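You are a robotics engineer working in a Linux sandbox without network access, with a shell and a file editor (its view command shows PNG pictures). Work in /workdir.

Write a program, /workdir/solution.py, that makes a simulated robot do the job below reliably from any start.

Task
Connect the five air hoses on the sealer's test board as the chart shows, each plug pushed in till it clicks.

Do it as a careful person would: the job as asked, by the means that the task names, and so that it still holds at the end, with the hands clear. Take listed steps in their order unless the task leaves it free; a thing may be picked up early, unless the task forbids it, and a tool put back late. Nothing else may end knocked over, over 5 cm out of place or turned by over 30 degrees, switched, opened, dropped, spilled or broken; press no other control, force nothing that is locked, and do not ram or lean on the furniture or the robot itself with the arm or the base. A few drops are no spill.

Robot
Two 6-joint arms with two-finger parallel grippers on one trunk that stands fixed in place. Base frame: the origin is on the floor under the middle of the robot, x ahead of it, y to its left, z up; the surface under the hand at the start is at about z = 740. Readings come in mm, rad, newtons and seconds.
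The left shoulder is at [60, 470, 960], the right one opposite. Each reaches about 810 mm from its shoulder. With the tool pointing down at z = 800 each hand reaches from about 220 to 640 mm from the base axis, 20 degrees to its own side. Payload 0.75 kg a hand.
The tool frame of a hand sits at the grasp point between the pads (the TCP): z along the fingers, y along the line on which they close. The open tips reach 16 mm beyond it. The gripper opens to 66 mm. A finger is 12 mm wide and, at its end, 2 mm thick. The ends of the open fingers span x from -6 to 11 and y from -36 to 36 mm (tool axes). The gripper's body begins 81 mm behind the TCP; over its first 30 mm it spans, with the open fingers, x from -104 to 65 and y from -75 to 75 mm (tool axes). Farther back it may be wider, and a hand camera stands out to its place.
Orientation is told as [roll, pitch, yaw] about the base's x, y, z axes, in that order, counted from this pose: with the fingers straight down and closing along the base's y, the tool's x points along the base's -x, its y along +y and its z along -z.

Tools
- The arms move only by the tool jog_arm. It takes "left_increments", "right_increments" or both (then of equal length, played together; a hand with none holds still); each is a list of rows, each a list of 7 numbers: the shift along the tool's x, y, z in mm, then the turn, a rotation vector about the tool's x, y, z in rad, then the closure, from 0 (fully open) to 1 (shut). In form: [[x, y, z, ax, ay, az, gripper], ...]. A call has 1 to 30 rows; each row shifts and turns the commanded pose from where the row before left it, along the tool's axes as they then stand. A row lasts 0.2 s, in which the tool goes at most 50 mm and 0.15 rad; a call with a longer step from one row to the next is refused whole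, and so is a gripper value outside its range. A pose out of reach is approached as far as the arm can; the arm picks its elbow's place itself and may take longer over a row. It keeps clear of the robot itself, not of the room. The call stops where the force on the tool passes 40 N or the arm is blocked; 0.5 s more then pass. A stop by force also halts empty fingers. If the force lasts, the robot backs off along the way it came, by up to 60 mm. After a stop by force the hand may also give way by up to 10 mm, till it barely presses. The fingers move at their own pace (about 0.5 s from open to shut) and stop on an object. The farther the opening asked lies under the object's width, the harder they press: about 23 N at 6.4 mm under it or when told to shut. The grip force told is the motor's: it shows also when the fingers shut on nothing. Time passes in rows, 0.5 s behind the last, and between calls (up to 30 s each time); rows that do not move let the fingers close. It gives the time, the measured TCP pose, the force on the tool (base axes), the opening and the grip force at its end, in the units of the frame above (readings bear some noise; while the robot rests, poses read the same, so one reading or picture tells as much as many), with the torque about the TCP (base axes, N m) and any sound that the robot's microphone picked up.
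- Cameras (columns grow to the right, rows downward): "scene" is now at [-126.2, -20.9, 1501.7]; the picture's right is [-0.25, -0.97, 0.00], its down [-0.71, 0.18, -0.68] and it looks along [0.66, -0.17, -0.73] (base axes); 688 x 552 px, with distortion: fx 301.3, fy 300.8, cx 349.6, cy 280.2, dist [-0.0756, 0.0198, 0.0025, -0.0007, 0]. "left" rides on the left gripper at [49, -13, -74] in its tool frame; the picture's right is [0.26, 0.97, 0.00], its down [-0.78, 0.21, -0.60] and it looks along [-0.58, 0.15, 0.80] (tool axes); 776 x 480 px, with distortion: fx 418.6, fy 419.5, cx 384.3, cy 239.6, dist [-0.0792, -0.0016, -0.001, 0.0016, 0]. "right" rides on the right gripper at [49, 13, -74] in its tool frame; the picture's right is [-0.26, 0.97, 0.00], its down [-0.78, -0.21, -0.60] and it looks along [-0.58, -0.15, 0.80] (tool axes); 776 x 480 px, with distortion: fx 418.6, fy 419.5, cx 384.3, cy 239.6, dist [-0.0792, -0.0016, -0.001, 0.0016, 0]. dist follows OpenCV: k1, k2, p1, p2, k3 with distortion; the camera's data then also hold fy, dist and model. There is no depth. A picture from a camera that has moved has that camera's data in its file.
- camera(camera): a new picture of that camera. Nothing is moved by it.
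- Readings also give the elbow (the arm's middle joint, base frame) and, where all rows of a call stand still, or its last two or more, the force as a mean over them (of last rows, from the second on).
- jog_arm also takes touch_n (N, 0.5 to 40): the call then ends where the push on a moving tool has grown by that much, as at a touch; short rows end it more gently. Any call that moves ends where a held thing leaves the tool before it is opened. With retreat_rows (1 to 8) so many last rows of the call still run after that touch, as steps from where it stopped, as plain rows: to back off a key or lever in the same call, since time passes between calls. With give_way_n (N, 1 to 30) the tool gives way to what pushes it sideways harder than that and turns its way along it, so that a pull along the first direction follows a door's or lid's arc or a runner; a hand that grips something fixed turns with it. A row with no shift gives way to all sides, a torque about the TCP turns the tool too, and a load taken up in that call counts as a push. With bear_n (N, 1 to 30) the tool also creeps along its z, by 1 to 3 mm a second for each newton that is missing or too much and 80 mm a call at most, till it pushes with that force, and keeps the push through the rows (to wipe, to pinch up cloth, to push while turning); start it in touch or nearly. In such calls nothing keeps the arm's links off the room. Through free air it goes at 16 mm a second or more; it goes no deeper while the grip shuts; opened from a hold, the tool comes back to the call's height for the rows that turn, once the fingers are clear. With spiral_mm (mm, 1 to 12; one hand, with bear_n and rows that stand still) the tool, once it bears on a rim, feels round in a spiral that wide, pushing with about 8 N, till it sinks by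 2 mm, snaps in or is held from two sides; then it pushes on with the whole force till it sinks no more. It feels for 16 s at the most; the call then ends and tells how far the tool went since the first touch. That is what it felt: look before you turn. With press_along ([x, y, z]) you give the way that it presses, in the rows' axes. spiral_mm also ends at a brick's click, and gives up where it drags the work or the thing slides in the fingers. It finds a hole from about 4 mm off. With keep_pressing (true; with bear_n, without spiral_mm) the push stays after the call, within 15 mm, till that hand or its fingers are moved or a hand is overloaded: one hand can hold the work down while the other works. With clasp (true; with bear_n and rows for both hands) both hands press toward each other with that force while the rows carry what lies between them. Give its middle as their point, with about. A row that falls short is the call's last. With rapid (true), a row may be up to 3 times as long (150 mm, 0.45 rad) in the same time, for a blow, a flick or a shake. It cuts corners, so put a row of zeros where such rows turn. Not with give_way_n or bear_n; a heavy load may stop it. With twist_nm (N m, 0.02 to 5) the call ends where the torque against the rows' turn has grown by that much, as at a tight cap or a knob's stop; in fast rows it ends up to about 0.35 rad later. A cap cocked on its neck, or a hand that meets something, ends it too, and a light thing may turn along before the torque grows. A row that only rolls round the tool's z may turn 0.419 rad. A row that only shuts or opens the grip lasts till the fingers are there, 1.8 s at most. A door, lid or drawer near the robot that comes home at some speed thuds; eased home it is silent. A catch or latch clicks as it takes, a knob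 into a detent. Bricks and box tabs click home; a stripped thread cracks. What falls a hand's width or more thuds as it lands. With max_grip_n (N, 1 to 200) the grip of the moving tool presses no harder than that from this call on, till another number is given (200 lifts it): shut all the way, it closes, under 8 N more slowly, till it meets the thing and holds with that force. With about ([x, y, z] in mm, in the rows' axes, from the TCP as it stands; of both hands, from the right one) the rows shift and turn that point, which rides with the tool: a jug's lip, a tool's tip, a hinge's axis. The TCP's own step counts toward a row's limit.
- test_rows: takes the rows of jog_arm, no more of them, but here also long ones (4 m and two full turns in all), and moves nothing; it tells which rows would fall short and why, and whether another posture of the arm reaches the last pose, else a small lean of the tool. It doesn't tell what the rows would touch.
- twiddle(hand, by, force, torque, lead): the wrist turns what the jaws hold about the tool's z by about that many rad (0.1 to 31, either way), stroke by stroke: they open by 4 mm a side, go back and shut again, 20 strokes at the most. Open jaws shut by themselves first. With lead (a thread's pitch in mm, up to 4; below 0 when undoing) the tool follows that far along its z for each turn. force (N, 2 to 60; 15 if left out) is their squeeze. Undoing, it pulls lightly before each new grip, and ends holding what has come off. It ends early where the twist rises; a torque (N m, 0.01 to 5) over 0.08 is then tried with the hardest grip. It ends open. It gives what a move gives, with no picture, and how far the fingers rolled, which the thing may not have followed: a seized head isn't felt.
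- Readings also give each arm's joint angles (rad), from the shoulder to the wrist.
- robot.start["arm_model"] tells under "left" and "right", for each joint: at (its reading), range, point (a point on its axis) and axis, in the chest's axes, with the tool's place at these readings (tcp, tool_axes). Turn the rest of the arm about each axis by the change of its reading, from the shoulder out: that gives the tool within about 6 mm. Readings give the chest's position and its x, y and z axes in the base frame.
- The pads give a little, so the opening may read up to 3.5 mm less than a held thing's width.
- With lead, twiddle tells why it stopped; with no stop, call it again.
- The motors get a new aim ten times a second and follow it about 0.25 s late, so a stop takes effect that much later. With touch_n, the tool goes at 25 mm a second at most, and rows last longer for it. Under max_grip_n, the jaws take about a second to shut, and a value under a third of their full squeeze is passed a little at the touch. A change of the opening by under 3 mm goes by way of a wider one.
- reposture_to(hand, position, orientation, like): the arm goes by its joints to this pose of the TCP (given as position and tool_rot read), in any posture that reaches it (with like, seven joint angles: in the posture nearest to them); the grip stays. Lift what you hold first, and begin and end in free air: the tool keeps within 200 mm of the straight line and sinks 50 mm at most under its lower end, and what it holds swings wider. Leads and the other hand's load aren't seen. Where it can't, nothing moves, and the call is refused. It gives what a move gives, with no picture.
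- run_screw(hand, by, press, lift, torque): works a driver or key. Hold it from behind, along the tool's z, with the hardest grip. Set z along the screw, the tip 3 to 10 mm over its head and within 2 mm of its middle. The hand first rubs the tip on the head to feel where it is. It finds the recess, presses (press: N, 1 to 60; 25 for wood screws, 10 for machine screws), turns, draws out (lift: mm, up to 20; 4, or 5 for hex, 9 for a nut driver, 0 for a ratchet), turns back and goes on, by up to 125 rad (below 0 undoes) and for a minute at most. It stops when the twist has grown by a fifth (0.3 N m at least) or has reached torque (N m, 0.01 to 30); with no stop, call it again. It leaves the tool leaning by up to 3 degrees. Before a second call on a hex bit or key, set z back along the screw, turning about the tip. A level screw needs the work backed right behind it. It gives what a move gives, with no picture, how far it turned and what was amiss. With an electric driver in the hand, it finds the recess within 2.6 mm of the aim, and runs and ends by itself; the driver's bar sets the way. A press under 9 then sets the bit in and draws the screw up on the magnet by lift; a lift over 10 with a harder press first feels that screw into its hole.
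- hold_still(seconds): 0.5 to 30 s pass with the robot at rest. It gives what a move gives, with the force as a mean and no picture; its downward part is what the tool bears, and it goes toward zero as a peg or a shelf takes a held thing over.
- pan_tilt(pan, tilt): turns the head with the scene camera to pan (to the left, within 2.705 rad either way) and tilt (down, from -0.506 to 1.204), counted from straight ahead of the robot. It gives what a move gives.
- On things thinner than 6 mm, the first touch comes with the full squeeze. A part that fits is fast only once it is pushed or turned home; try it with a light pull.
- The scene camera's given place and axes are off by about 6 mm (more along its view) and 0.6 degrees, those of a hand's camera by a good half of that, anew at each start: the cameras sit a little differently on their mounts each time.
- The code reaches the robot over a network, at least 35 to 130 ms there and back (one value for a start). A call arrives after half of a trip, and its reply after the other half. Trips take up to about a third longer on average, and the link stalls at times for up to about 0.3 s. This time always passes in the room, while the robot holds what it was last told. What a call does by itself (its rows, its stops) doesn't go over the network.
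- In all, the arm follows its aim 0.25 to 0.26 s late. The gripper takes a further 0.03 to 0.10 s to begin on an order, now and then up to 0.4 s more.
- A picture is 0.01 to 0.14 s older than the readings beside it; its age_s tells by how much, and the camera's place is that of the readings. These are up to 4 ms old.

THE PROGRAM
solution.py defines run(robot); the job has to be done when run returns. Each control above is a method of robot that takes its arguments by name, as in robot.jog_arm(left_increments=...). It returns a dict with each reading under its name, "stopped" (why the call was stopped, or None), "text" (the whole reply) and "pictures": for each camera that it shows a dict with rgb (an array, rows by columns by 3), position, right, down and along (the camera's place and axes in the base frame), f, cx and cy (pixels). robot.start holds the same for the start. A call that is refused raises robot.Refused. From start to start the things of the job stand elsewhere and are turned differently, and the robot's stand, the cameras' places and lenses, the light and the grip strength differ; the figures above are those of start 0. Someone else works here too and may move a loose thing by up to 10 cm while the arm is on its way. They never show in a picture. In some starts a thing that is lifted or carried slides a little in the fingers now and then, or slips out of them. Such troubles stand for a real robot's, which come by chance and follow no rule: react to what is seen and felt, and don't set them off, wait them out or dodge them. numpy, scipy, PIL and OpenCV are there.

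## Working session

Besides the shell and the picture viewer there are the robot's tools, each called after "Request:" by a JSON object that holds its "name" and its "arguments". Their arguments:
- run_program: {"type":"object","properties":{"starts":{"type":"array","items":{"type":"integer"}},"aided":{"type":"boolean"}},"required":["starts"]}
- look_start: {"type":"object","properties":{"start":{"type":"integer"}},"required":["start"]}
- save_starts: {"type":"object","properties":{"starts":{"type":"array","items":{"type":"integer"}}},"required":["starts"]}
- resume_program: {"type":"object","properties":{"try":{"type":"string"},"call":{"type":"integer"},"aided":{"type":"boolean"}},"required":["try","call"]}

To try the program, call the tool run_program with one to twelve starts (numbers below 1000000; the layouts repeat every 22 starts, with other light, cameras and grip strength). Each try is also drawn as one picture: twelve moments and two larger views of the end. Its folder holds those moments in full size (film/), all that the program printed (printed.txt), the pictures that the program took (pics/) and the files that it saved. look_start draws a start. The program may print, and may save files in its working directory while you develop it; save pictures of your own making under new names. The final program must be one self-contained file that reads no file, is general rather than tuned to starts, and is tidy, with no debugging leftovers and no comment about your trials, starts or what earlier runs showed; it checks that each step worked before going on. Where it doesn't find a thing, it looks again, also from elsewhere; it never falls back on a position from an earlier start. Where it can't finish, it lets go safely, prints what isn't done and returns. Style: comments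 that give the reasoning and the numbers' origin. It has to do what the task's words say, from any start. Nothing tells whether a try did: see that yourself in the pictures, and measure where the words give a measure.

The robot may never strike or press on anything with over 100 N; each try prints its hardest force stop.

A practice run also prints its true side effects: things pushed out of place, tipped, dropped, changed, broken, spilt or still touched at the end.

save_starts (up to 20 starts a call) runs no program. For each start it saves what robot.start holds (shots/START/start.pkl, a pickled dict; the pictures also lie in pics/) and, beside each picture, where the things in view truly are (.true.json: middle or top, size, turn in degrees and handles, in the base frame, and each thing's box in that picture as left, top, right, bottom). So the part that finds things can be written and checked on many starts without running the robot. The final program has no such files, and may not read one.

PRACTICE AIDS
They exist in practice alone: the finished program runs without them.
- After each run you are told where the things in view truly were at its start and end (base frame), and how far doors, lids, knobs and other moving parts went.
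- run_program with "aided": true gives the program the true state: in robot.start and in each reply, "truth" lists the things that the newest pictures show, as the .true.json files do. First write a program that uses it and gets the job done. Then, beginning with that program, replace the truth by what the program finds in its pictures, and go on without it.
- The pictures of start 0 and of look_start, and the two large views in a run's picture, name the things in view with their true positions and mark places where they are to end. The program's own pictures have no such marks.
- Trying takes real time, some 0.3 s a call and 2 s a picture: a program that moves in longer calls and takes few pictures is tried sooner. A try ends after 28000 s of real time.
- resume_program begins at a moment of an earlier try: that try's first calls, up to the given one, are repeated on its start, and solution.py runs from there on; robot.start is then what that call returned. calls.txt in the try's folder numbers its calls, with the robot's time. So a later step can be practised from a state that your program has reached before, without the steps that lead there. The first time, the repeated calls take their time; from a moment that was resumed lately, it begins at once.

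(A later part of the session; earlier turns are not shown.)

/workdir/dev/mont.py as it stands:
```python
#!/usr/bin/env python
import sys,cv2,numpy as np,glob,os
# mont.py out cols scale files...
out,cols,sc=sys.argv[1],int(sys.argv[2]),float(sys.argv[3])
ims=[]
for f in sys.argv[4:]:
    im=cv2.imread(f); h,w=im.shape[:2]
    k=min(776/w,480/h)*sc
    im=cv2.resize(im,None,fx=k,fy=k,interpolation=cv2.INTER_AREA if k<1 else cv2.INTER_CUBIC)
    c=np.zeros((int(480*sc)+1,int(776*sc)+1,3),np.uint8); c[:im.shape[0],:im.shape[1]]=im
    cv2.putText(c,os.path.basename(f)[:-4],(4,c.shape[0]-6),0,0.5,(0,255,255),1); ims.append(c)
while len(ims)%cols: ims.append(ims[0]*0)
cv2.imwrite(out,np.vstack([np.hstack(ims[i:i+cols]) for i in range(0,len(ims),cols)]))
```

```bash
cd /workdir && cat dev/src/g_*.py dev/src/h_*.py
```

```text
# ---------------------------------------------------------------------------
# Finding the board and the plugs.
# ---------------------------------------------------------------------------

BOARD_SHARE = 0.4   # a true fit finds over 45 % of the board's edges, a false one under 35 %
# Hues of the log colours; orange, the paddles' colour, is there to be told from red.
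HUES = {"red": 1 * DEG, "orange": 31 * DEG, "yellow": 52 * DEG, "green": 140 * DEG,
        "blue": -153 * DEG}
CELL = 1.5   # mm per cell of the table's map
MAP = np.stack(np.meshgrid(np.arange(TABLE_FRONT - 15, 125, CELL),
                           np.arange(-TABLE_SIDE - 15, TABLE_SIDE + 15, CELL), 0, indexing="ij"),
               -1)[:, :, 0]


def find_board(view):
    """The board's pose from a picture of the scene camera, or None."""
    def near(guess, turn, shift):
        cov = spread([0.006, 0.006, turn], [shift, shift, 6])
        return Fit(view, board_edges, inverse(view.frame) @ guess, cov).run(2)

    rough = max((near(pose(None, [x, y, TABLE_Z]), 4 * DEG, 35)
                 for x in (450, 550, 650) for y in range(-300, 301, 100)), key=lambda fit: fit.score)
    fit = near(view.frame @ rough.frame, DEG, 5)
    SHOW('scene', view, fit)
    if fit.share < BOARD_SHARE:
        return None
    found = view.frame @ fit.frame
    return pose(axes_from(EZ, found[:3, 0]), [*found[:2, 3], TABLE_Z])


def finger_silhouette(views):
    """What stays dark in all of a hand's pictures, as a picture: its fingers."""
    grey = np.sort([view.rgb.mean(2) for view in views], 0)[len(views) // 2:].mean(0)
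    logs = (40 * np.log(grey + 1)).astype(np.uint8)
    level = np.exp(cv2.threshold(logs, 0, 255, cv2.THRESH_OTSU)[0] / 40)
    return np.dstack([200 * np.clip(grey / level, 0.9, 1.3)] * 3).astype(np.float32)


def log_colours(view, pixels):
    """Log colours against the picture's median, which is the grey of table or plate."""
    grey = np.median(view.rgb[::4, ::4][view.open[::4, ::4] > 0], 0)
    return np.log(view.colours(pixels) / grey + 0.08)


def likeness(logs, colour):
    """How much log colours are like a hose's colour, from 0 to 1."""
    red, green, blue = np.moveaxis(logs, -1, 0)
    chroma = (2 * red - green - blue) / np.sqrt(6) + 1j * (green - blue) / np.sqrt(2)
    vivid = np.clip(np.abs(chroma) / 0.2 - 0.7, 0, 1)   # green, the palest, has 0.4 or more
    if colour == "black":
        return 1 - vivid
    nearest = np.argmin([np.abs(wrap(np.angle(chroma) - hue)) for hue in HUES.values()], 0)
    return vivid * (nearest == list(HUES).index(colour))


def patch_mean(plane, heading, along, across):
    """The mean of a map over a rectangle (two ranges, mm) that lies by each cell."""
    x, y = np.mgrid[-16:17, -16:17] * CELL
    u, v = x * np.cos(heading) + y * np.sin(heading), y * np.cos(heading) - x * np.sin(heading)
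    kernel = (u >= along[0]) & (u <= along[1]) & (v >= across[0]) & (v <= across[1])
    return cv2.filter2D(plane, -1, (kernel / kernel.sum()).astype(np.float32))


def sleeve_marks(view, board, colour, level):
    """Places and headings at which the picture, laid flat on a level, looks like a sleeve."""
    places = apply(board, MAP + level * EZ)
    pixels = view.project(places)
    logs = log_colours(view, pixels)
    like, bright = likeness(logs, colour).astype(np.float32), logs.mean(2)
    headings, answers = np.arange(12) * np.pi / 12, []
    for heading in headings:
        sleeve = patch_mean(like, heading, (-11, 11), (-5.5, 5.5))
        if colour == "black":   # as dark as the plate, so it is told by the steel at its ends
            ends = np.minimum(*(patch_mean(bright, heading, along, (-2.5, 2.5))
                                for along in ((14, 21), (-21, -14))))
            answers.append(sleeve ** 2 * (ends - patch_mean(bright, heading, (-11, 11), (-5.5, 5.5))))
        else:
            sides = sum(patch_mean(like, heading, (-11, 11), across) for across in ((9, 14), (-14, -9)))
            answers.append(sleeve - 0.7 * sides - 0.25)   # a bare hose covers about 0.35
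    answer = np.max(answers, 0) * cv2.erode(view.shows(pixels).astype(np.uint8), np.ones((9, 9)))
    peaks = np.argwhere((answer > 0.22) & (answer == cv2.dilate(answer, np.ones((15, 15)))))
    return [(places[cell], headings[np.argmax([a[cell] for a in answers])])
            for cell in sorted(map(tuple, peaks), key=lambda cell: -answer[cell])]


def lying(place, heading):
    """The pose of a plug that lies flat; its x axis points up."""
    return pose(axes_from([np.cos(heading), np.sin(heading), 0], EZ), place)


def fit_plug(view, colour, guess, cov):
    """Fits a plug near a pose in the base frame; `found` tells whether one is there."""
    fit = Fit(view, lambda eye: plug_edges(colour, eye), inverse(view.frame) @ guess, cov).run()
    fit.pose = view.frame @ fit.frame
    pixels = view.pixels(apply(fit.frame, np.outer(np.linspace(-8, 8, 9), EZ)))
    fit.found = fit.share > 0.25 and likeness(log_colours(view, pixels), colour).mean() > 0.4
    return fit


def fit_loose_plug(view, colour, guess, cov):
    """The same for a plug that may lie either way round, and must be in full view."""
    fit = max((fit_plug(view, colour, guess @ pose(about(0, turn)), cov) for turn in (0, np.pi)),
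              key=lambda fit: fit.score)
    fit.pose[:3, :3] = axes_from(fit.pose[:3, 2], EZ)
    axis = np.outer(np.linspace(PLUG_TAIL, PLUG_TIP, 10), EZ)
    fit.found = (fit.found and fit.share > (0.38 if colour == "black" else 0.45)
                 and view.shows(view.project(apply(fit.pose, axis))).mean() > 0.75)
    return fit


def in_plain_sight(view, bench, place):
    """Whether the camera looks down steeply on a place, with no part of the board between."""
    sight = unit(view.frame[:3, 3] - place)
    return sight[2] > 0.6 and bench.gaps(place + np.outer(np.arange(4, 100, 4), sight)).min() > 2


def loose_plugs(view, bench, colour):
    """The fits of the plugs of this colour that lie on the table or the plate."""
    fits = []
    for place, heading in sleeve_marks(view, bench.board, colour, SLEEVE_RADIUS):
        if bench.gaps(place[None])[0] < 0:
            place = view.on_level([view.project(place)], place[2] + PLATE[1][2])[0]
        if len(fits) < 6 and in_plain_sight(view, bench, place):
            fits.append(fit_loose_plug(view, colour, lying(place, heading),
                                       spread([0.15, 0.08, 0.001], [3, 2.5, 2.5])))
    return [fit for fit in fits if fit.found]


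# ---------------------------------------------------------------------------
# Choosing where to look from, how to grasp, and from which side to insert.
#
# A lying plug is grasped aslant, its tip toward the hand's camera.  The same
# grasp then holds it upright, with the hand sloping down toward the socket and
# the camera low enough to see both the tip and the socket's mouth.
# ---------------------------------------------------------------------------

GRASP_OPENING = 24.0   # 5 mm of play at each side of the sleeve, yet narrow among other hoses
LOOK_OPENING = 40.0    # wide enough to see a plug between the fingers from the hovering hand
TOWARD_CAMERA = unit([0.5, 0, -0.87])   # backing off this way keeps a plug in the picture
HOVER = 70.0
# The angles between fingers and plug, with what each costs.  Up to 75 degrees the
# plug can be inserted; steeper grasps only serve to fetch it out of a tight place.
SLANTS = {57 * DEG: 0.0, 65 * DEG: 0.3, 73 * DEG: 0.9, 90 * DEG: 0.5, 108 * DEG: 1.0}
INSERTING_SLANTS = 42 * DEG, 78 * DEG
LEANS = np.array([0, 10, -10, 20, -20, 28, -28]) * DEG   # about the plug's axis
FULL_BITE, FIRM_BITE, LEAST_BITE = 6.5, 4.5, 0.0   # how far the fingertips pass the plug's axis
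MOST_SPIN = 3.6   # rad; spinning the hand farther would wind the hose round the fingers

Grasp = namedtuple("Grasp", "cost arm plug slant lean bite joints")
Entry = namedtuple("Entry", "cost heading joints")


def facing(heading, pitch):
    """Tool axes: the fingers tipped forward from straight down, toward a heading."""
    return about(2, heading) @ about(1, -pitch) @ DOWN


def backed(tool, distance):
    return tool @ pose(None, distance * TOWARD_CAMERA)


def awkwardness(joints):
    """A nearly straight wrist or elbow makes small moves of the tool inexact."""
    return (5 * max(0, 0.4 - abs(joints[4])) + 4 * max(0, 0.8 - joints[2])
            + 0.05 * (abs(joints[3]) + abs(joints[5])))


def turning_cost(start, goal):
    turn = goal - start
    return np.inf if abs(turn[3] + turn[5]) > MOST_SPIN else 0.15 * np.abs(turn[3:]).sum()


def nearby_posture(arm, tool, joints):
    """The posture for this pose that a short straight move from `joints` gives, or None."""
    reached = arm.straight(tool, joints)[-1]
    return reached if norm(arm.tool_at(reached)[:3, 3] - tool[:3, 3]) < 3 else None


def viewpoint(bench, arm, target, distance, pitch, heading=None):
    """A posture, near the given pitch and heading, from which the camera sees the target."""
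    sight = apply(arm.mount(), distance * unit([0, -0.33, 1]))   # just above the fingertips
    options = []
    for turn, tip in itertools.product(np.arange(-180, 180, 15) * DEG, np.arange(-50, 50, 10) * DEG):
        axes = facing(turn, tip)
        for joints in arm.postures(pose(axes, target - axes @ sight)):
            off_wish = 3 * abs(tip - pitch) + (0.3 * abs(turn) if heading is None
                                               else 2 * abs(wrap(turn - heading)))
            options.append((off_wish + 0.3 * (awkwardness(joints) + norm(joints - arm.joints)), joints))
    return next((joints for _, joints in sorted(options, key=lambda option: option[0])
                 if bench.room(arm, joints, FULL_OPENING, hoses=True) > 30), None)


def planned_hold(slant):
    """The plug's pose in the tool frame, with the fingertips' lower corner at full bite."""
    depth = (FULL_BITE - 5 * abs(np.cos(slant))) / np.sin(slant)
    return pose(about(1, slant), FINGER_TIP.mean(0) - depth * EZ)


def grasp_pose(bench, plug, slant, lean):
    """The tool's pose on a lying plug, and the bite that the ground under it allows."""
    leaning = plug @ pose(about(2, lean))
    tool = leaning @ inverse(planned_hold(slant))
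    tips = np.concatenate([on_finger(FINGER_TIP, sign, GRASP_OPENING + 2) for sign in (1, -1)])
    ground = plug[2, 3] - max(SLEEVE_RADIUS, bench.gaps(plug[None, :3, 3])[0])
    short = max(0, ground - apply(tool, tips)[:, 2].min()) / np.cos(lean)
    return shifted(tool, short * leaning[:3, 0]), FULL_BITE - short


def grasps(bench, arms, plug):
    """The grasps of a lying plug that are within reach."""
    found = []
    for (slant, cost), lean in itertools.product(SLANTS.items(), LEANS):
        tool, bite = grasp_pose(bench, plug, slant, lean)
        found += [Grasp(cost + 6 * abs(lean) + awkwardness(joints), arm, plug, slant, lean, bite, joints)
                  for arm in arms for joints in arm.postures(tool) if bite > LEAST_BITE]
    return found


def hover_posture(bench, grasp):
    """The posture from which this grasp begins, or None if the hand has no room for it."""
    arm, tool = grasp.arm, grasp_pose(bench, grasp.plug, grasp.slant, grasp.lean)[0]
    joints = arm.polish(grasp.joints, tool)
    for distance in (0, 25, HOVER):
        joints = nearby_posture(arm, backed(tool, distance), joints)
        opening = LOOK_OPENING if distance == HOVER else GRASP_OPENING
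        if joints is None or bench.room(arm, joints, opening) < 0:
            return None
    return joints


def over_mouth(mouth, heading, hold, height, before=0.0):
    """The tool's pose with the held plug upright and its tip this high over a mouth."""
    ahead = about(2, heading)[:, 0]
    plug = pose(axes_from(-EZ, -ahead), mouth - before * ahead + (height + PLUG_TIP) * EZ)
    return plug @ inverse(hold)


def entries(bench, arm, hold, socket):
    """The headings with which a plug in this hold can be inserted, and the postures before it."""
    mouth, found = apply(bench.board, SOCKETS[socket]), []
    for heading in np.arange(-90, 91, 10) * DEG:
        home = over_mouth(mouth, heading, hold, -SEAT_DEPTH)
        for joints in arm.postures(home):
            joints = arm.polish(joints, home)
            if bench.room(arm, joints, GRASP_OPENING) < 1:
                continue
            before = nearby_posture(arm, over_mouth(mouth, heading, hold, 24, 25), joints)
            if before is not None and bench.room(arm, before, GRASP_OPENING, hold) > 1:
                cramped = max(0, 12 - bench.room(arm, joints, GRASP_OPENING, hoses=True))
                found.append(Entry(awkwardness(joints) + abs(heading) + 0.1 * cramped, heading, before))
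    return found


def best_entry(options, joints):
    """The cheapest entry that can follow a posture, or None."""
    options = [entry._replace(cost=entry.cost + turning_cost(joints, entry.joints)) for entry in options]
    return min((entry for entry in options if entry.cost < np.inf),
               key=lambda entry: entry.cost, default=None)


class Planner:
    """Plans for one socket."""

    DETOUR = 4.0   # the cost of laying a plug down and grasping it anew

    def __init__(self, bench, arms, socket):
        self.bench, self.arms = bench, arms
        self.mouth = apply(bench.board, SOCKETS[socket])
        self.entries = {(arm, slant): entries(bench, arm, planned_hold(slant), socket)
                        for arm in arms for slant in SLANTS if slant < INSERTING_SLANTS[1]}

    def grasp(self, plug, detours=True):
        """The best grasp of a plug, or None; with `detours` also one that can only move it."""
        options = []
        for grasp in grasps(self.bench, self.arms, plug):
            entry = best_entry(self.entries.get((grasp.arm, grasp.slant), []), grasp.joints)
            if entry and grasp.bite > FIRM_BITE:
                options.append(grasp._replace(cost=grasp.cost + entry.cost))
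            elif detours:
                options.append(grasp._replace(cost=grasp.cost + self.DETOUR + 2))
        return next((grasp for grasp in sorted(options, key=lambda grasp: grasp.cost)
                     if hover_posture(self.bench, grasp) is not None), None)

    def resting_pose(self, arm, other_end, reach, clutter):
        """The tool's pose and the posture over it, to lay the held plug where it is easy to take.

        The plug is to lie on bare table, within `reach` of the hose's other end
        and pointing away from it, so that the hose doesn't spring it round."""
        board, spots = self.bench.board, []
        crowded = cv2.blur(clutter, (int(60 / CELL), int(44 / CELL)))
        for cell in itertools.product(range(int(70 / CELL), int(180 / CELL), 10),
                                      range(int(130 / CELL), len(MAP[0]) - int(130 / CELL), 20)):
            place = apply(board, MAP[cell] + SLEEVE_RADIUS * EZ)
            away = (place - other_end)[:2]
            cost = (6 * crowded[cell] + norm(place - arm.tool[:3, 3]) / 400
                    + norm(place - self.mouth) / 400 + max(0, 180 - norm(away)) / 100)
            spots += [(cost + 0.6 * wrap(heading - np.arctan2(away[1], away[0])) ** 2, place, heading)
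                      for heading in np.array([90, -90, 125, -125]) * DEG if norm(away) < reach]
        hold = pose(about(1, np.clip(slant_of(arm.hold), min(SLANTS), max(SLANTS))), arm.hold[:3, 3])
        best, lowest, tried = None, np.inf, 0
        for cost, place, heading in sorted(spots, key=lambda spot: spot[0]):
            if cost > lowest or tried >= 25:
                break
            tool = shifted(lying(place, heading) @ inverse(hold), 2 * EZ)
            tool[2, 3] += max(0, 1 - self.bench.gaps(apply(tool, fingers_at(GRASP_OPENING))).min())
            for joints in arm.postures(tool):
                cost_here = cost + turning_cost(arm.joints, joints) + 0.3 * awkwardness(joints)
                if cost_here >= lowest or self.bench.room(arm, arm.polish(joints, tool), GRASP_OPENING) < 0:
                    continue
                above = nearby_posture(arm, shifted(tool, 35 * EZ), joints)
                next_grasp = self.grasp(lying(place, heading), detours=False)
                tried += next_grasp is not None
                cost_here += next_grasp.cost if next_grasp else 3 * self.DETOUR
                if above is not None and cost_here < lowest:
                    best, lowest = (tool, above), cost_here
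                break
        return best


def slant_of(hold):
    return np.arctan2(hold[0, 2], hold[2, 2])
```

```bash
cd /workdir && cat dev/src/i_*.py
```

```text
# ---------------------------------------------------------------------------
# The job.
# ---------------------------------------------------------------------------

Hose = namedtuple("Hose", "colour sockets length")
# The chart's five lines, with each hose's free length.  The valve end goes in first,
# so that the other end stays on the open table; inner sockets come before outer ones.
CHART = (Hose("black", ("valve P", "regulator OUT"), 252),
         Hose("blue", ("valve A", "kicker UP"), 312),
         Hose("green", ("valve D", "gate OPEN"), 312),
         Hose("red", ("valve B", "kicker DOWN"), 312),
         Hose("yellow", ("valve C", "gate SHUT"), 312))

# Views of the board that calibrate the right arm (the left one's are mirrored):
# y on the board, distance, pitch and heading.  They span the postures of the job.
CALIBRATION_VIEWS = ((-110, 300, -10, 15), (-90, 220, -20, -75), (-60, 200, 10, -30),
                     (-80, 210, 35, 0), (-120, 210, 30, 60), (-80, 200, 0, 90), (-60, 220, -30, 75))
MOST_PUSH = 20.0   # N; the click takes about 10
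ATTEMPTS = 6       # grasps for one socket, before the other hoses get their turn


class Job:
    def __init__(self, robot):
        self.link = Link(robot)
        self.arms = [Arm(self.link, side) for side in SIDES]
        self.arm = None     # the arm that is out over the table; the other one is parked
        self.bench = None
        self.clutter = np.full(MAP.shape[:2], 0.08, np.float32)   # 1 where something lies

    # -- getting about --

    def park(self, arm):
        home = postures(arm.side, pose(DOWN, SHOULDERS[arm.side] + [290, 0, 50]))[0]
        path = self.bench and self.bench.route(arm, home)
        arm.follow(path or list(np.linspace(arm.joints, home, 5)[1:]), 0.8)
        arm.take_aim()

    def travel(self, arm, joints, via=(), tether=None):
        if self.arm not in (arm, None):
            self.park(self.arm)
        self.arm = arm
        path = self.bench.route(arm, joints, via, tether) or self.bench.route(arm, joints)
        if not path:
            raise Mishap("no clear way for the arm")
        arm.follow(path, 1.0 if arm.hold is None else 0.8)
        # A lag far beyond friction's means that the robot has cut the aim short somewhere.
        lag = arm.aim_joints - arm.joints - FRICTION_LEADS.mean(0)
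        LOG('  travel', arm.side, len(path), np.round(joints / DEG), 'lag', np.round(1e3 * lag))
        if not arm.aim_known or np.abs(lag[[0, 1, 2, 4]]).max() > 0.04:
            arm.take_aim()
            arm.follow([joints], 0.5)

    def look(self, arm, colour=None):
        """A picture from the empty hand; it also notes where other hoses lie."""
        view = arm.look()
        places = apply(self.bench.board, MAP + HOSE_RADIUS * EZ)
        pixels = view.project(places)
        logs = log_colours(view, pixels)
        coded = np.clip(128 + 50 * logs, 0, 255).astype(np.uint8)
        odd = norm(coded - cv2.medianBlur(coded, 31).astype(float)) > 50 * 0.4
        if colour:
            odd &= likeness(logs, colour) < 0.5
        seen = view.shows(pixels) & (unit(view.frame[:3, 3] - places)[..., 2] > 0.6)
        self.clutter[seen] = odd[seen]
        return view

    # -- finding the board and calibrating the arms on it --

    def prepare(self):
        for arm in self.arms:
            self.park(arm)
        board = find_board(self.link.picture("scene"))
        for pan in (0.0, -0.3, 0.3):
            if board is None:
                self.link.call("pan_tilt", pan=pan, tilt=0.85)
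                board = find_board(self.link.picture("scene"))
        if board is None:
            raise Mishap("the test board was not found")
        LOG('board', board[:3, 3])
        self.bench = Bench(board)
        for arm in self.arms:
            self.calibrate(arm)

    def sight_board(self, arm, view):
        """Fits the board in a hand's picture and learns from it; gives the fit or None."""
        joints, board = arm.joints, self.bench.board

        def camera(errors):
            return arm.tool_at(joints, errors) @ arm.mount(errors)

        slopes = arm.slopes(camera)
        cov = 1.5 * slopes @ arm.error_cov @ slopes.T + spread(0.4 * DEG, 2)
        fit = Fit(view, board_edges, inverse(view.frame) @ board, cov, np.eye(4)).run()
        LOG('  ', SHOW('board', view, fit), 'board', fit.share, int(fit.support), fit.step[:3] / DEG, fit.step[3:])
        if fit.share < 0.35 or fit.support < 60:
            return None
        arm.learn(camera, board @ inverse(fit.frame), 4 * fit.cov + spread(0.05 * DEG, 0.3))
        view.frame = camera(arm.errors)
        return fit

    def calibrate(self, arm):
        """The readings are off by degrees, so the arm's errors are found by looking at the board."""
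        sense, views = SIDES[arm.side], []
        for y, distance, pitch, heading in 2 * CALIBRATION_VIEWS:
            target = apply(self.bench.board, [-20, sense * y, 40])
            joints = viewpoint(self.bench, arm, target, distance, pitch * DEG, sense * heading * DEG)
            if joints is not None and len(arm.sightings) < len(CALIBRATION_VIEWS):
                self.travel(arm, joints)
                views.append(self.look(arm))
                self.sight_board(arm, views[-1])
        if len(arm.sightings) < 4:
            raise Mishap(f"the {arm.side} camera does not find the board")
        view = views[0]
        view.rgb, view.open[:] = finger_silhouette(views), 1
        fit = Fit(view, lambda eye: finger_edges(FULL_OPENING, eye), inverse(arm.mount()),
                  spread(0.2 * DEG, 1.5), np.eye(4)).run()
        if fit.share > 0.4:
            arm.learn(arm.mount, inverse(fit.frame), 4 * fit.cov + spread(0.1 * DEG, 0.4))
        LOG(SHOW('fingers', view, fit), 'fingers', fit.share, fit.step[3:], arm.errors / np.r_[[DEG] * 8, [1] * 6, [DEG] * 3, 1, 1, 1])

    # -- finding and grasping a plug --

    def search(self, colour, near, planner, shunned):
        """Looks over the table, outward from `near`, till it sees a plug that can be grasped.

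        Plugs at the `shunned` places have resisted before; others are preferred."""
        unseen = apply(self.bench.board, MAP[20::25, 20::25].reshape(-1, 3) + 12 * EZ)
        unseen = unseen[self.bench.gaps(unseen) > 2]
        around = 25 * np.array([EX, -EX, EY, -EY])
        best, patience = None, 4
        while len(unseen) and patience:
            target = unseen[np.argmin(norm(unseen - near))]
            unseen = unseen[norm(unseen - target) > 45]
            # The arm on the target's side looks; within 120 mm of the middle, the one that is out.
            arm = min(self.arms, key=lambda a: SIDES[a.side] * target[1] - 240 * (a is self.arm))
            joints = viewpoint(self.bench, arm, target, 310, -20 * DEG)
            if joints is None:
                continue
            self.travel(arm, joints)
            if arm.jaws != FULL_OPENING:
                arm.set_jaws(FULL_OPENING)
            view = self.look(arm, colour)
            unseen = unseen[[not (view.shows(view.project(place + around)).all()
                                  and in_plain_sight(view, self.bench, place)) for place in unseen]]
            fits = loose_plugs(view, self.bench, colour)
            LOG(' ', SHOW('search', view, *fits), 'search', np.round(target[:2]), [(np.round(f.pose[:3, 3]), np.round(f.pose[:2, 2], 1), round(f.share, 2)) for f in fits])
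            for fit in fits:
                grasp = planner.grasp(fit.pose)
                near = apply(fit.pose, -300 * EZ)   # its other end, should this one not do
                if grasp:
                    doubt = (3 * sum(norm(fit.pose[:3, 3] - place) < 20 for place in shunned)
                             + 40 * max(0, 0.48 - fit.share))
                    cost = grasp.cost + doubt + norm(fit.pose[:3, 3] - planner.mouth) / 150
                    if best is None or cost < best.cost:
                        best = grasp._replace(cost=cost)
                    if not doubt:
                        patience = 1
            patience -= best is not None
        if best is None:
            raise Mishap(f"no {colour} plug found that can be grasped")
        return best

    def confirm(self, arm, colour, plug, leeway):
        """The plug's pose from close by: someone may have moved it meanwhile."""
        view = self.look(arm, colour)
        fit = fit_loose_plug(view, colour, plug, spread([0.15, 0.06, 0.001], [2, leeway, leeway]))
        LOG('  ', SHOW('plug', view, fit), 'plug', fit.share, fit.found, fit.pose[:3, 3], fit.pose[:3, 2] / DEG)
        if not fit.found or fit.pose[:3, 2] @ plug[:3, 2] < 0.8:
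            raise Mishap(f"the {colour} plug does not lie as it was seen")
        return fit.pose

    def pick(self, colour, grasp):
        arm, plug = grasp.arm, grasp.plug
        LOG(' pick', arm.side, colour, plug[:3, 3], 'slant', grasp.slant / DEG, 'lean', grasp.lean / DEG, 'bite', grasp.bite, 'cost', grasp.cost)
        arm.jaws = LOOK_OPENING
        self.travel(arm, hover_posture(self.bench, grasp))
        plug = self.confirm(arm, colour, plug, 6)
        tool = grasp_pose(self.bench, plug, grasp.slant, grasp.lean)[0]
        arm.jaws = GRASP_OPENING
        arm.follow(arm.straight(backed(tool, 28)), 0.5)
        plug = self.confirm(arm, colour, plug, 2.5)
        tool, bite = grasp_pose(self.bench, plug, grasp.slant, grasp.lean)
        for distance in (19, 9):
            arm.creep(backed(tool, distance))
        # A leaning hand stands on one finger; a light push lets it sink as the jaws shut.
        arm.creep(backed(tool, bite - FULL_BITE - 0.5), push=0.3)
        LOG('   down', (inverse(arm.tool) @ plug)[:3, 3], planned_hold(grasp.slant)[:3, 3])
        arm.set_jaws(0)
        LOG('   shut', arm.opening, self.link.readings[arm.side + '_finger_force'])
        arm.hold = planned_hold(grasp.slant)
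        self.check_grip(arm, colour)
        arm.follow(arm.straight(backed(tool, 35)), 0.3)
        self.sight_held_plug(arm, colour, arm.look())

    def check_grip(self, arm, colour):
        if arm.opening < 9:   # the sleeve reads 12.5 to 13, ferrule, stem and hose less than 9
            arm.hold = None
            raise Mishap(f"the {colour} plug is not in the fingers")

    def sight_held_plug(self, arm, colour, view):
        """Measures how the plug sits in the fingers: it may slide and pivot there."""
        self.check_grip(arm, colour)
        for scale in (1, 2.5):
            cov = spread([0.025, 0.09 * scale, 0.001], [1.5 * scale, 0.7, 2.5 * scale])
            fit = fit_plug(view, colour, arm.tool @ arm.hold, cov)
            if fit.found and fit.share > 0.35:
                break
        if fit.found:
            arm.hold = inverse(arm.tool) @ fit.pose
        LOG('  ', SHOW('held', view, fit), 'held', fit.share, fit.found, 'w', arm.opening, arm.hold[:3, 3], slant_of(arm.hold) / DEG)
        if not fit.found:
            raise Mishap(f"the {colour} plug is not seen in the fingers")

    def let_go(self, arm, way):
        arm.set_jaws(GRASP_OPENING)
        arm.hold = None
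        path = arm.straight(arm.tool @ pose(None, way))
        least = min(0, self.bench.room(arm, arm.joints, GRASP_OPENING)) - 1
        arm.follow(list(itertools.takewhile(
            lambda joints: self.bench.room(arm, joints, GRASP_OPENING) > least, path)), 0.4)

    def lay_down(self, arm, planner, other_end, tether):
        """Lays the held plug on the table; gives its place."""
        self.check_grip(arm, "held")
        found = planner.resting_pose(arm, other_end, tether[1] if tether else np.inf, self.clutter)
        if found is None:
            raise Mishap("no place to lay the plug down")
        tool, above = found
        LOG(' lay', (tool @ arm.hold)[:3, 3], (tool @ arm.hold)[:3, 2])
        self.travel(arm, above, tether=tether)
        arm.follow(arm.straight(shifted(tool, 8 * EZ)), 0.4)
        arm.creep(tool, push=0.3)
        self.let_go(arm, HOVER * TOWARD_CAMERA)
        return tool[:3, 3]

    # -- inserting --

    def sight_socket(self, arm, colour, socket):
        """Measures the held plug and the socket in one picture; gives the socket's mouth."""
        view = arm.look()
        fit = self.sight_board(arm, view)
        self.sight_held_plug(arm, colour, view)
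        return apply(view.frame @ fit.frame if fit else self.bench.board, SOCKETS[socket])

    def push_home(self, arm, mouth, heading):
        """Pushes straight down, some 2 N harder at each step; tells whether the plug clicked."""
        def depth():
            return mouth[2] - apply(arm.tool @ arm.hold, PLUG_TIP * EZ)[2]

        push, heard = 0.0, ""
        for _ in range(25):
            push, heard = arm.creep(over_mouth(mouth, heading, arm.hold, -depth() - 2), max(push, 0) + 1)
            LOG('    push', apply(arm.tool @ arm.hold, PLUG_TIP * EZ) - mouth, push, arm.opening, heard)
            # On the collar's rim the tip seems 2 mm deep at the most, as the pads give.
            on_rim = push > 5.5 and depth() < 3.2
            if on_rim or push > MOST_PUSH or depth() > SEAT_DEPTH + 4 or arm.opening < 9 or "snap" in heard:
                break
        reached, tool = depth(), arm.tool
        if reached > SEAT_DEPTH - 2 or "snap" in heard:   # a light pull shows whether it is fast
            arm.creep(shifted(tool, EZ), push=-5)
            LOG('    pull', reached - depth())
        arm.creep(arm.tool, push=0)
        return "snap" in heard and reached - depth() < 2.5

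    def insert(self, arm, colour, socket, heading):
        """Inserts the held plug, beginning before the socket; tells whether it is home."""
        mouth = self.sight_socket(arm, colour, socket)
        arm.creep(over_mouth(mouth, heading, arm.hold, 17))
        # The camera is least sure of distance, so later tries aim nearer and farther.
        for beyond in (0, 0, -2.5, 2.5):
            if not firmly_held(arm):
                break
            arm.creep(over_mouth(mouth, heading, arm.hold, 10))
            aim = self.sight_socket(arm, colour, socket) + beyond * about(2, heading)[:, 0]
            for height in (6.5, 4, 3, 2.5):
                arm.creep(over_mouth(aim, heading, arm.hold, height))
                miss = apply(arm.tool @ arm.hold, PLUG_TIP * EZ) - aim
                LOG('    over', miss)
                if height < 5 and norm(miss[:2]) < 1:
                    break
            if self.push_home(arm, aim, heading):
                return True
            mouth = self.sight_socket(arm, colour, socket)
            depth = mouth[2] - apply(arm.tool @ arm.hold, PLUG_TIP * EZ)[2]
            LOG('   MISS depth', depth)
            if depth > SEAT_DEPTH - 1 or (depth > 4 and self.push_home(arm, mouth, heading)):
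                return True
            for _ in range(8):   # out again, straight and gently
                if apply(arm.tool @ arm.hold, PLUG_TIP * EZ)[2] < mouth[2] + 4:
                    arm.creep(shifted(arm.tool, 4 * EZ), push=-1 - max(depth, 0) / 2)
        return False

    def attach(self, hose, socket, near):
        """Brings a loose plug of the hose into the socket; gives a guess at its other end."""
        planner, shunned = Planner(self.bench, self.arms, socket), []
        fixed = [apply(self.bench.board, SOCKETS[s]) for s in hose.sockets if s in self.bench.seated]
        # The bends over both plugs take up some 50 mm of the hose.
        tether = (fixed[0] + 20 * EZ, hose.length - 50) if fixed else None
        # Coming from the front keeps the hose off the other sockets.
        front = apply(self.bench.board, [PLATE[0][0] - 30, SOCKETS[socket][1], 0])
        for _ in range(ATTEMPTS):
            grasp = self.search(hose.colour, near, planner, shunned)
            arm, near = grasp.arm, grasp.plug[:3, 3]
            other_end = fixed[0] if fixed else apply(grasp.plug, -hose.length * EZ)
            shunned.append(near)
            try:
                self.pick(hose.colour, grasp)
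                entry = best_entry(entries(self.bench, arm, arm.hold, socket), arm.joints)
                if entry and firmly_held(arm):
                    LOG(' carry', socket, entry.heading / DEG, entry.cost)
                    self.travel(arm, entry.joints, [front], tether)
                    if self.insert(arm, hose.colour, socket, entry.heading):
                        self.let_go(arm, -50 * EZ)
                        self.bench.add_plug(socket)
                        SAY('IN', socket, SHOW('in', arm.look()), SHOW('scene', self.link.picture('scene')))
                        return other_end
            except Mishap as mishap:
                print(f"{socket}: {mishap}")
                LOG('MISHAP', mishap)
            try:
                if arm.hold is not None:
                    SAY('lay', socket)
                    near = self.lay_down(arm, planner, other_end, tether)
            except Mishap as mishap:
                print(f"{socket}: {mishap}")
                LOG('MISHAP', mishap)
            if arm.jaws == 0:
                near = arm.tool[:3, 3]
                self.let_go(arm, 40 * TOWARD_CAMERA)
        raise Mishap("too many attempts")

    def connect(self, hose):
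        near = apply(self.bench.board, [-200, 0, 0])
        for socket in hose.sockets:
            if socket not in self.bench.seated:
                LOG('==', hose.colour, socket, self.link.readings['time_s'])
                other_end = self.attach(hose, socket, near)
                mouth = apply(self.bench.board, SOCKETS[socket])
                near = mouth + unit(other_end - mouth) * min(norm(other_end - mouth), hose.length - 40)

    def work(self):
        self.prepare()
        for hose in 2 * CHART:   # a hose that gave trouble gets a second turn
            try:
                self.connect(hose)
            except Mishap as mishap:
                print(f"{hose.colour} hose: {mishap}")
                LOG('MISHAP', mishap)

    def finish(self):
        if self.arm is not None:
            self.park(self.arm)
        SHOW('end', self.link.picture('scene'))


def firmly_held(arm):
    """Whether the sleeve alone is between the pads, well within them and at a usable angle."""
    offset = inverse(arm.hold)[:3] @ np.r_[FINGER_TIP.mean(0), 1]   # the fingertips, from the plug
    bite = 5 * abs(np.cos(slant_of(arm.hold))) - offset[0]
    LOG('   firm', arm.opening, bite, offset[2])
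    return (11.5 < arm.opening < 14 and bite > FIRM_BITE - 2 and abs(offset[2]) < 10
            and INSERTING_SLANTS[0] < slant_of(arm.hold) < INSERTING_SLANTS[1])


def run(robot):
    job = Job(robot)
    try:
        job.work()
    except Mishap as mishap:
        print(mishap)
    job.finish()
    seated = job.bench.seated if job.bench else set()
    missing = [f"{hose.colour} hose to {socket}"
               for hose in CHART for socket in hose.sockets if socket not in seated]
    print("Not done: " + ", ".join(missing) if missing else "All five hoses are connected.")
```

```bash
cd /workdir && wc runs/012_start0/log.txt && cut -c1-230 runs/012_start0/log.txt | sed -n 1,130p
```

```text
  858  9276 47035 runs/012_start0/log.txt
take_aim left True [  4.9 -13.8 -11.5  -2.1   3.7   2.5]
take_aim right True [  3.9 -13.7  -8.9  -4.1   1.    3.7]
board [ 526.1 -121.6  740. ]
  travel left 17 [ 59.  34.  60. -14.  72.  47.] lag [-1.  7. -5. -2. -2.  3.]
   d002 board 0.76 549 [ 1.3 -0.7 -2.3] [-7.9  5.6  3.7]
  travel left 14 [ 38.  53.  40.  27.  69. 123.] lag [-2. -2.  6.  4. -6.  3.]
   d003 board 0.81 319 [0.  0.1 0.1] [0.3 0.7 1. ]
  travel left 12 [ 59.  52.  46. -22.  60.  53.] lag [ 2. 11. -9. -0.  2. -2.]
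   d004 board 0.74 468 [ 0. -0. -0.] [-0.4  0.1 -0.9]
  travel left 6 [ 66.  53.  51. -39.  63.  81.] lag [ 1.  3. -2. -7. -5.  6.]
   d005 board 0.76 424 [ 0.1 -0.2 -0. ] [ 0.4 -0.  -0.1]
  travel left 17 [ 42.  32.  82.  17.  36. -27.] lag [ -2. -11.  -2.   1.  -2.   2.]
   d006 board 0.62 435 [ 0.  -0.1 -0.2] [ 0.4 -0.3 -0.9]
  travel left 6 [ 37.  51.  48.  29.  62. -61.] lag [-2.  5. -1.  2. -5. -3.]
   d007 board 0.65 530 [ 0.1 -0.1 -0.2] [0.4 0.1 0.1]
  travel left 6 [ 44.  56.  32.  13.  74. -31.] lag [ 2.  4. -2.  2. -6.  1.]
   d008 board 0.62 474 [ 0. -0. -0.] [0.3 0.6 0.2]
d009 fingers 0.89 [-0.1 -0.3 -0.1] [-0.1  0.3  0.  -2.1  0.9 -0.6  0.1 -0.1 -9.1  0.9  1.2 -0.1  0.1  0.1 -0.  -0.2  0.1  1.3 -1.3 -0.3]
take_aim left True [ -0.4 -16.3  -6.4  -1.    1.2  -1. ]
  travel right 11 [ 28.  41.  41.   2. 108.  14.] lag [ 1. -2. -5.  2.  5.  4.]
   d010 board 0.8 565 [3.6 2.1 3. ] [-15.4  11.7  -8.7]
  travel right 14 [16. 33. 70. 25. 78. 89.] lag [-1.  3. -4.  3.  1.  1.]
   d011 board 0.75 312 [ 0.1 -0.2  0.2] [4.3 2.2 0.1]
  travel right 7 [37. 34. 70. -5. 73. 72.] lag [-1.  6.  2.  1. -6. -2.]
   d012 board 0.7 305 [ 0.2  0.1 -0.1] [-0.3 -1.7 -2.6]
  travel right 7 [ 43.  15. 110. -31.  39.  70.] lag [ 4. 11.  4. -4. -1.  7.]
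   d013 board 0.7 336 [ 0.2 -0.  -0.1] [-0.4  0.1 -0.2]
  travel right 17 [   9.   12.  114. -138.  -37.  104.] lag [-2.  3.  1.  7. -1. -7.]
   d014 board 0.62 464 [-0.1  0.2  0.2] [-1.4  0.1  0.6]
  travel right 6 [  21.   30.   78. -166.  -67.  110.] lag [ 1.  5. -5.  5. -5. -3.]
   d015 board 0.71 590 [-0.1 -0.1  0. ] [ 0.2 -0.3 -0.2]
  travel right 29 [ 33.  46.  44.  -2.  99. -40.] lag [ 0. 10. -7.  1.  5.  0.]
   d016 board 0.75 534 [-0. -0. -0.] [0.2 0.2 0.2]
d017 fingers 0.83 [-0.   0.3 -0.9] [ 2.1 -0.   0.1 -4.4 -1.6 -0.5 -0.3 -0.1 -6.4  6.  -0.3  0.  -0.1  0.  -0.1 -0.   0.1 -0.7 -3.  10. ]
== black valve P 75.2
  travel right 15 [ 42.  31.  62.  18. 103.  45.] lag [  2. -16.   3.   4.  -6.   8.]
  d018 search [ 316. -129.] []
  travel right 4 [ 48.  31.  62.  20. 102.  51.] lag [-1. -7. -1.  3.  0. -1.]
  d019 search [278. -92.] [(([369., -11., 746.]), ([-0.1,  1. ]), (0.66))]
 pick right black [368.5 -10.7 745.9] slant 57.0 lean 0.0 bite 6.5 cost 2.4
  travel right 15 [41. 35. 95. 60. 38. 87.] lag [ 1.  6. -0.  7. -3. -4.]
   d020 plug 0.61 True [368.4 -11.  746.6] [-2.7 57.1  3.5]
   d021 plug 0.62 True [368.5 -11.3 747.4] [-3.1 57.2 -0.3]
   down [ 3.9 -0.6 11.5] [ 3.6  0.  11.5]
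   shut 12.5 22.9
   d022 held 0.66 True w 12.5 [4.2 0.2 9.7] 58.48
   firm 12.5 8.32 2.81
 carry valve P 0.0 1.15
  travel right 22 [ 53.  34. 105. -88.  46. 132.] lag [ 2.  5.  4. -7.  1.  9.]
   d023 board 0.48 185 [ 0.2 -0.1 -0.1] [ 0.5 -0.  -0.4]
   d024 held 0.7 True w 12.5 [ 4.   0.1 10.1] 59.35
   firm 12.5 7.78 2.67
   d025 board 0.5 179 [ 0.2 -0.   0. ] [ 0.2  0.5 -0.2]
   d026 held 0.64 True w 12.5 [ 4.1  0.1 10.1] 60.07
    over [ 0.3 -0.5  6.3]
    over [0.7 0.3 3.7]
    push [-1.1 -0.  -1.8] -0.63 12.5 
    push [-1.   0.3 -3.9] 0.93 12.5 
    push [-0.9  0.4 -6.6] 1.6 12.5 
    push [-0.7  0.5 -7.4] 3.15 12.5 
    push [-0.8  0.3 -8.3] 4.71 12.5 
   note 114.4 ['heard: snap']
    push [ -1.2   0.3 -11.6] 5.05 12.5 snap
    pull -0.32
IN valve P d027 d028
== black regulator OUT 119.7
  travel right 21 [ 22.  26.  70.  13. 104.  25.] lag [ 0.  9. -8.  4.  4. -2.]
  d029 search [ 393. -278.] [(([ 409., -318.,  749.]), ([-0.8, -0.6]), (0.44))]
  travel right 17 [ 18.  35.  59.  25.  65. 135.] lag [ 0.  5. -6.  0.  7.  2.]
  d030 search [ 616. -126.] []
  travel right 5 [ 24.  44.  44.  28.  74. 129.] lag [  5.   5. -10.   1.   4.   5.]
  d031 search [578. -51.] []
  travel right 6 [ 26.  34.  67.  33.  48. 134.] lag [ 3. -8. -3.  3. -4.  5.]
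  d032 search [615. -13.] []
 pick right black [ 409.  -318.1  748.5] slant 65.0 lean 0.0 bite 6.5 cost 9.64
  travel right 25 [23. 35. 89.  0. 83. -9.] lag [-2.  3.  5.  0. -0. -1.]
   d033 plug 0.33 False [ 411.2 -315.6  749.3] [-43.5 -37.2  -2.7]
MISHAP the black plug does not lie as it was seen
  travel right 10 [ 18.  23.  75.  11. 103.  21.] lag [-0.  3. -1.  3.  4.  8.]
  d034 search [ 393. -316.] [(([ 411., -317.,  745.]), ([-0.8, -0.7]), (0.39))]
  travel right 18 [ 18.  35.  59.  25.  65. 135.] lag [  3.   5. -16.  -2.   5.   9.]
  d035 search [ 616. -126.] []
  travel right 6 [ 30.  38.  54.  12.  60. 165.] lag [ 0.  0.  3.  6. -3. -2.]
  d036 search [615. -51.] []
  travel right 5 [ 39.  42.  42.  11.  78. 161.] lag [  3. -11.  22.   5. -10.  -1.]
  d037 search [502. -14.] []
 pick right black [ 410.8 -316.6  744.9] slant 57.0 lean 0.0 bite 6.5 cost 10.37
  travel right 30 [ 24.  37.  85.  -2.  86. -12.] lag [3. 3. 7. 3. 1. 2.]
   d038 plug 0.35 False [ 412.2 -315.7  747. ] [-44.3 -36.2  -3.8]
MISHAP the black plug does not lie as it was seen
  travel right 11 [ 18.  23.  75.  11. 103.  21.] lag [-1.  4. -4.  5.  4.  5.]
  d039 search [ 393. -316.] [(([ 411., -316.,  745.]), ([-0.8, -0.6]), (0.38))]
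  travel right 18 [ 18.  35.  59.  25.  65. 135.] lag [ 3.  4. -4.  1. -4.  4.]
  d040 search [ 616. -126.] []
  travel right 5 [ 30.  38.  54.  12.  60. 165.] lag [ 4. 11. -9. -1. -3.  6.]
  d041 search [615. -51.] []
  travel right 5 [ 39.  42.  42.  11.  78. 161.] lag [ 3.  3.  4.  3. -4.  2.]
  d042 search [502. -14.] []
 pick right black [ 410.6 -316.5  745. ] slant 65.0 lean 0.0 bite 6.5 cost 17.94
  travel right 30 [ 23.  31.  94.  -1.  76. -12.] lag [ -0.   9. -10.   2.   7.   1.]
   d043 plug 0.37 False [ 412.4 -314.8  747.9] [-43.2 -37.4  -4.3]
MISHAP the black plug does not lie as it was seen
  travel right 11 [ 18.  23.  75.  11. 103.  21.] lag [-1.  6. -7.  3.  8.  3.]
  d044 search [ 393. -316.] []
  travel right 4 [ 24.  19.  81.  13. 100.  27.] lag [  0. -11.  -1.   2.   5.   6.]
  d045 search [ 355. -278.] [(([ 411., -317.,  747.]), ([-0.8, -0.5]), (0.43))]
  travel right 20 [ 22.  44.  39.  12.  80. 159.] lag [ -0.   3. -12.   2.   1.   2.]
  d046 search [ 617. -163.] []
  travel right 5 [ 30.  38.  54.  12.  60. 165.] lag [  4. -14. -14.  -3.   6.  11.]
  d047 search [615. -51.] []
  travel right 6 [ 29.  39.  60.  29.  49. 141.] lag [ 1.  2. -9.  2.  4.  4.]
  d048 search [614.  24.] []
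 pick right black [ 411.5 -316.9  747. ] slant 90.0 lean 0.0 bite 6.5 cost 19.29
  travel right 26 [ 20.  21. 111.   3.  55. -10.] lag [ 1.  1.  2. -3.  4.  6.]
   d049 plug 0.34 False [ 414.6 -313.1  748.1] [-44.  -36.6  -2.2]
MISHAP the black plug does not lie as it was seen
  travel right 13 [ 18.  23.  75.  11. 103.  21.] lag [ -1.  12. -11.   3.   7.   6.]
  d050 search [ 393. -316.] []
  travel right 4 [ 24.  19.  81.  13. 100.  27.] lag [  3. -13.  -3.   2.   2.   8.]
  d051 search [ 355. -278.] [(([ 411., -318.,  745.]), ([-0.8, -0.5]), (0.39))]
  travel right 20 [ 22.  44.  39.  12.  80. 159.] lag [ -1.  -5.  15.   4. -11.   1.]
  d052 search [ 617. -163.] []
  travel right 5 [ 30.  38.  54.  12.  60. 165.] lag [  6. -15.  -4.  -2.  -2.   9.]
  d053 search [615. -51.] []
  travel right 5 [ 39.  42.  42.  11.  78. 161.] lag [ 6.  5. -6. -1.  1.  6.]
  d054 search [502. -14.] []
 pick right black [ 411.2 -317.5  745.4] slant 90.0 lean 0.0 bite 6.5 cost 23.95
  travel right 29 [ 20.  20. 114.   4.  52. -10.] lag [-3.  2. -2.  0.  6.  2.]
   d055 plug 0.34 False [ 416.4 -312.3  745.6] [-44.7 -35.9  -0.8]
MISHAP the black plug does not lie as it was seen
```

```bash
cd /workdir/runs/012_start0 && ls | head -20; ls pics | head; ../../dev/mont.py /workdir/tmp/a.png 2 1 d029* d033* d038* d049*
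```

```text
calls.txt
d001_scene.jpg
d002_board.jpg
d003_board.jpg
d004_board.jpg
d005_board.jpg
d006_board.jpg
d007_board.jpg
d008_board.jpg
d009_fingers.jpg
d010_board.jpg
d011_board.jpg
d012_board.jpg
d013_board.jpg
d014_board.jpg
d015_board.jpg
d016_board.jpg
d017_fingers.jpg
d018_search.jpg
d019_search.jpg
000_left.json
000_left.png
000_right.json
000_right.png
000_scene.json
000_scene.png
001_left.json
001_left.png
002_right.json
002_right.png
```

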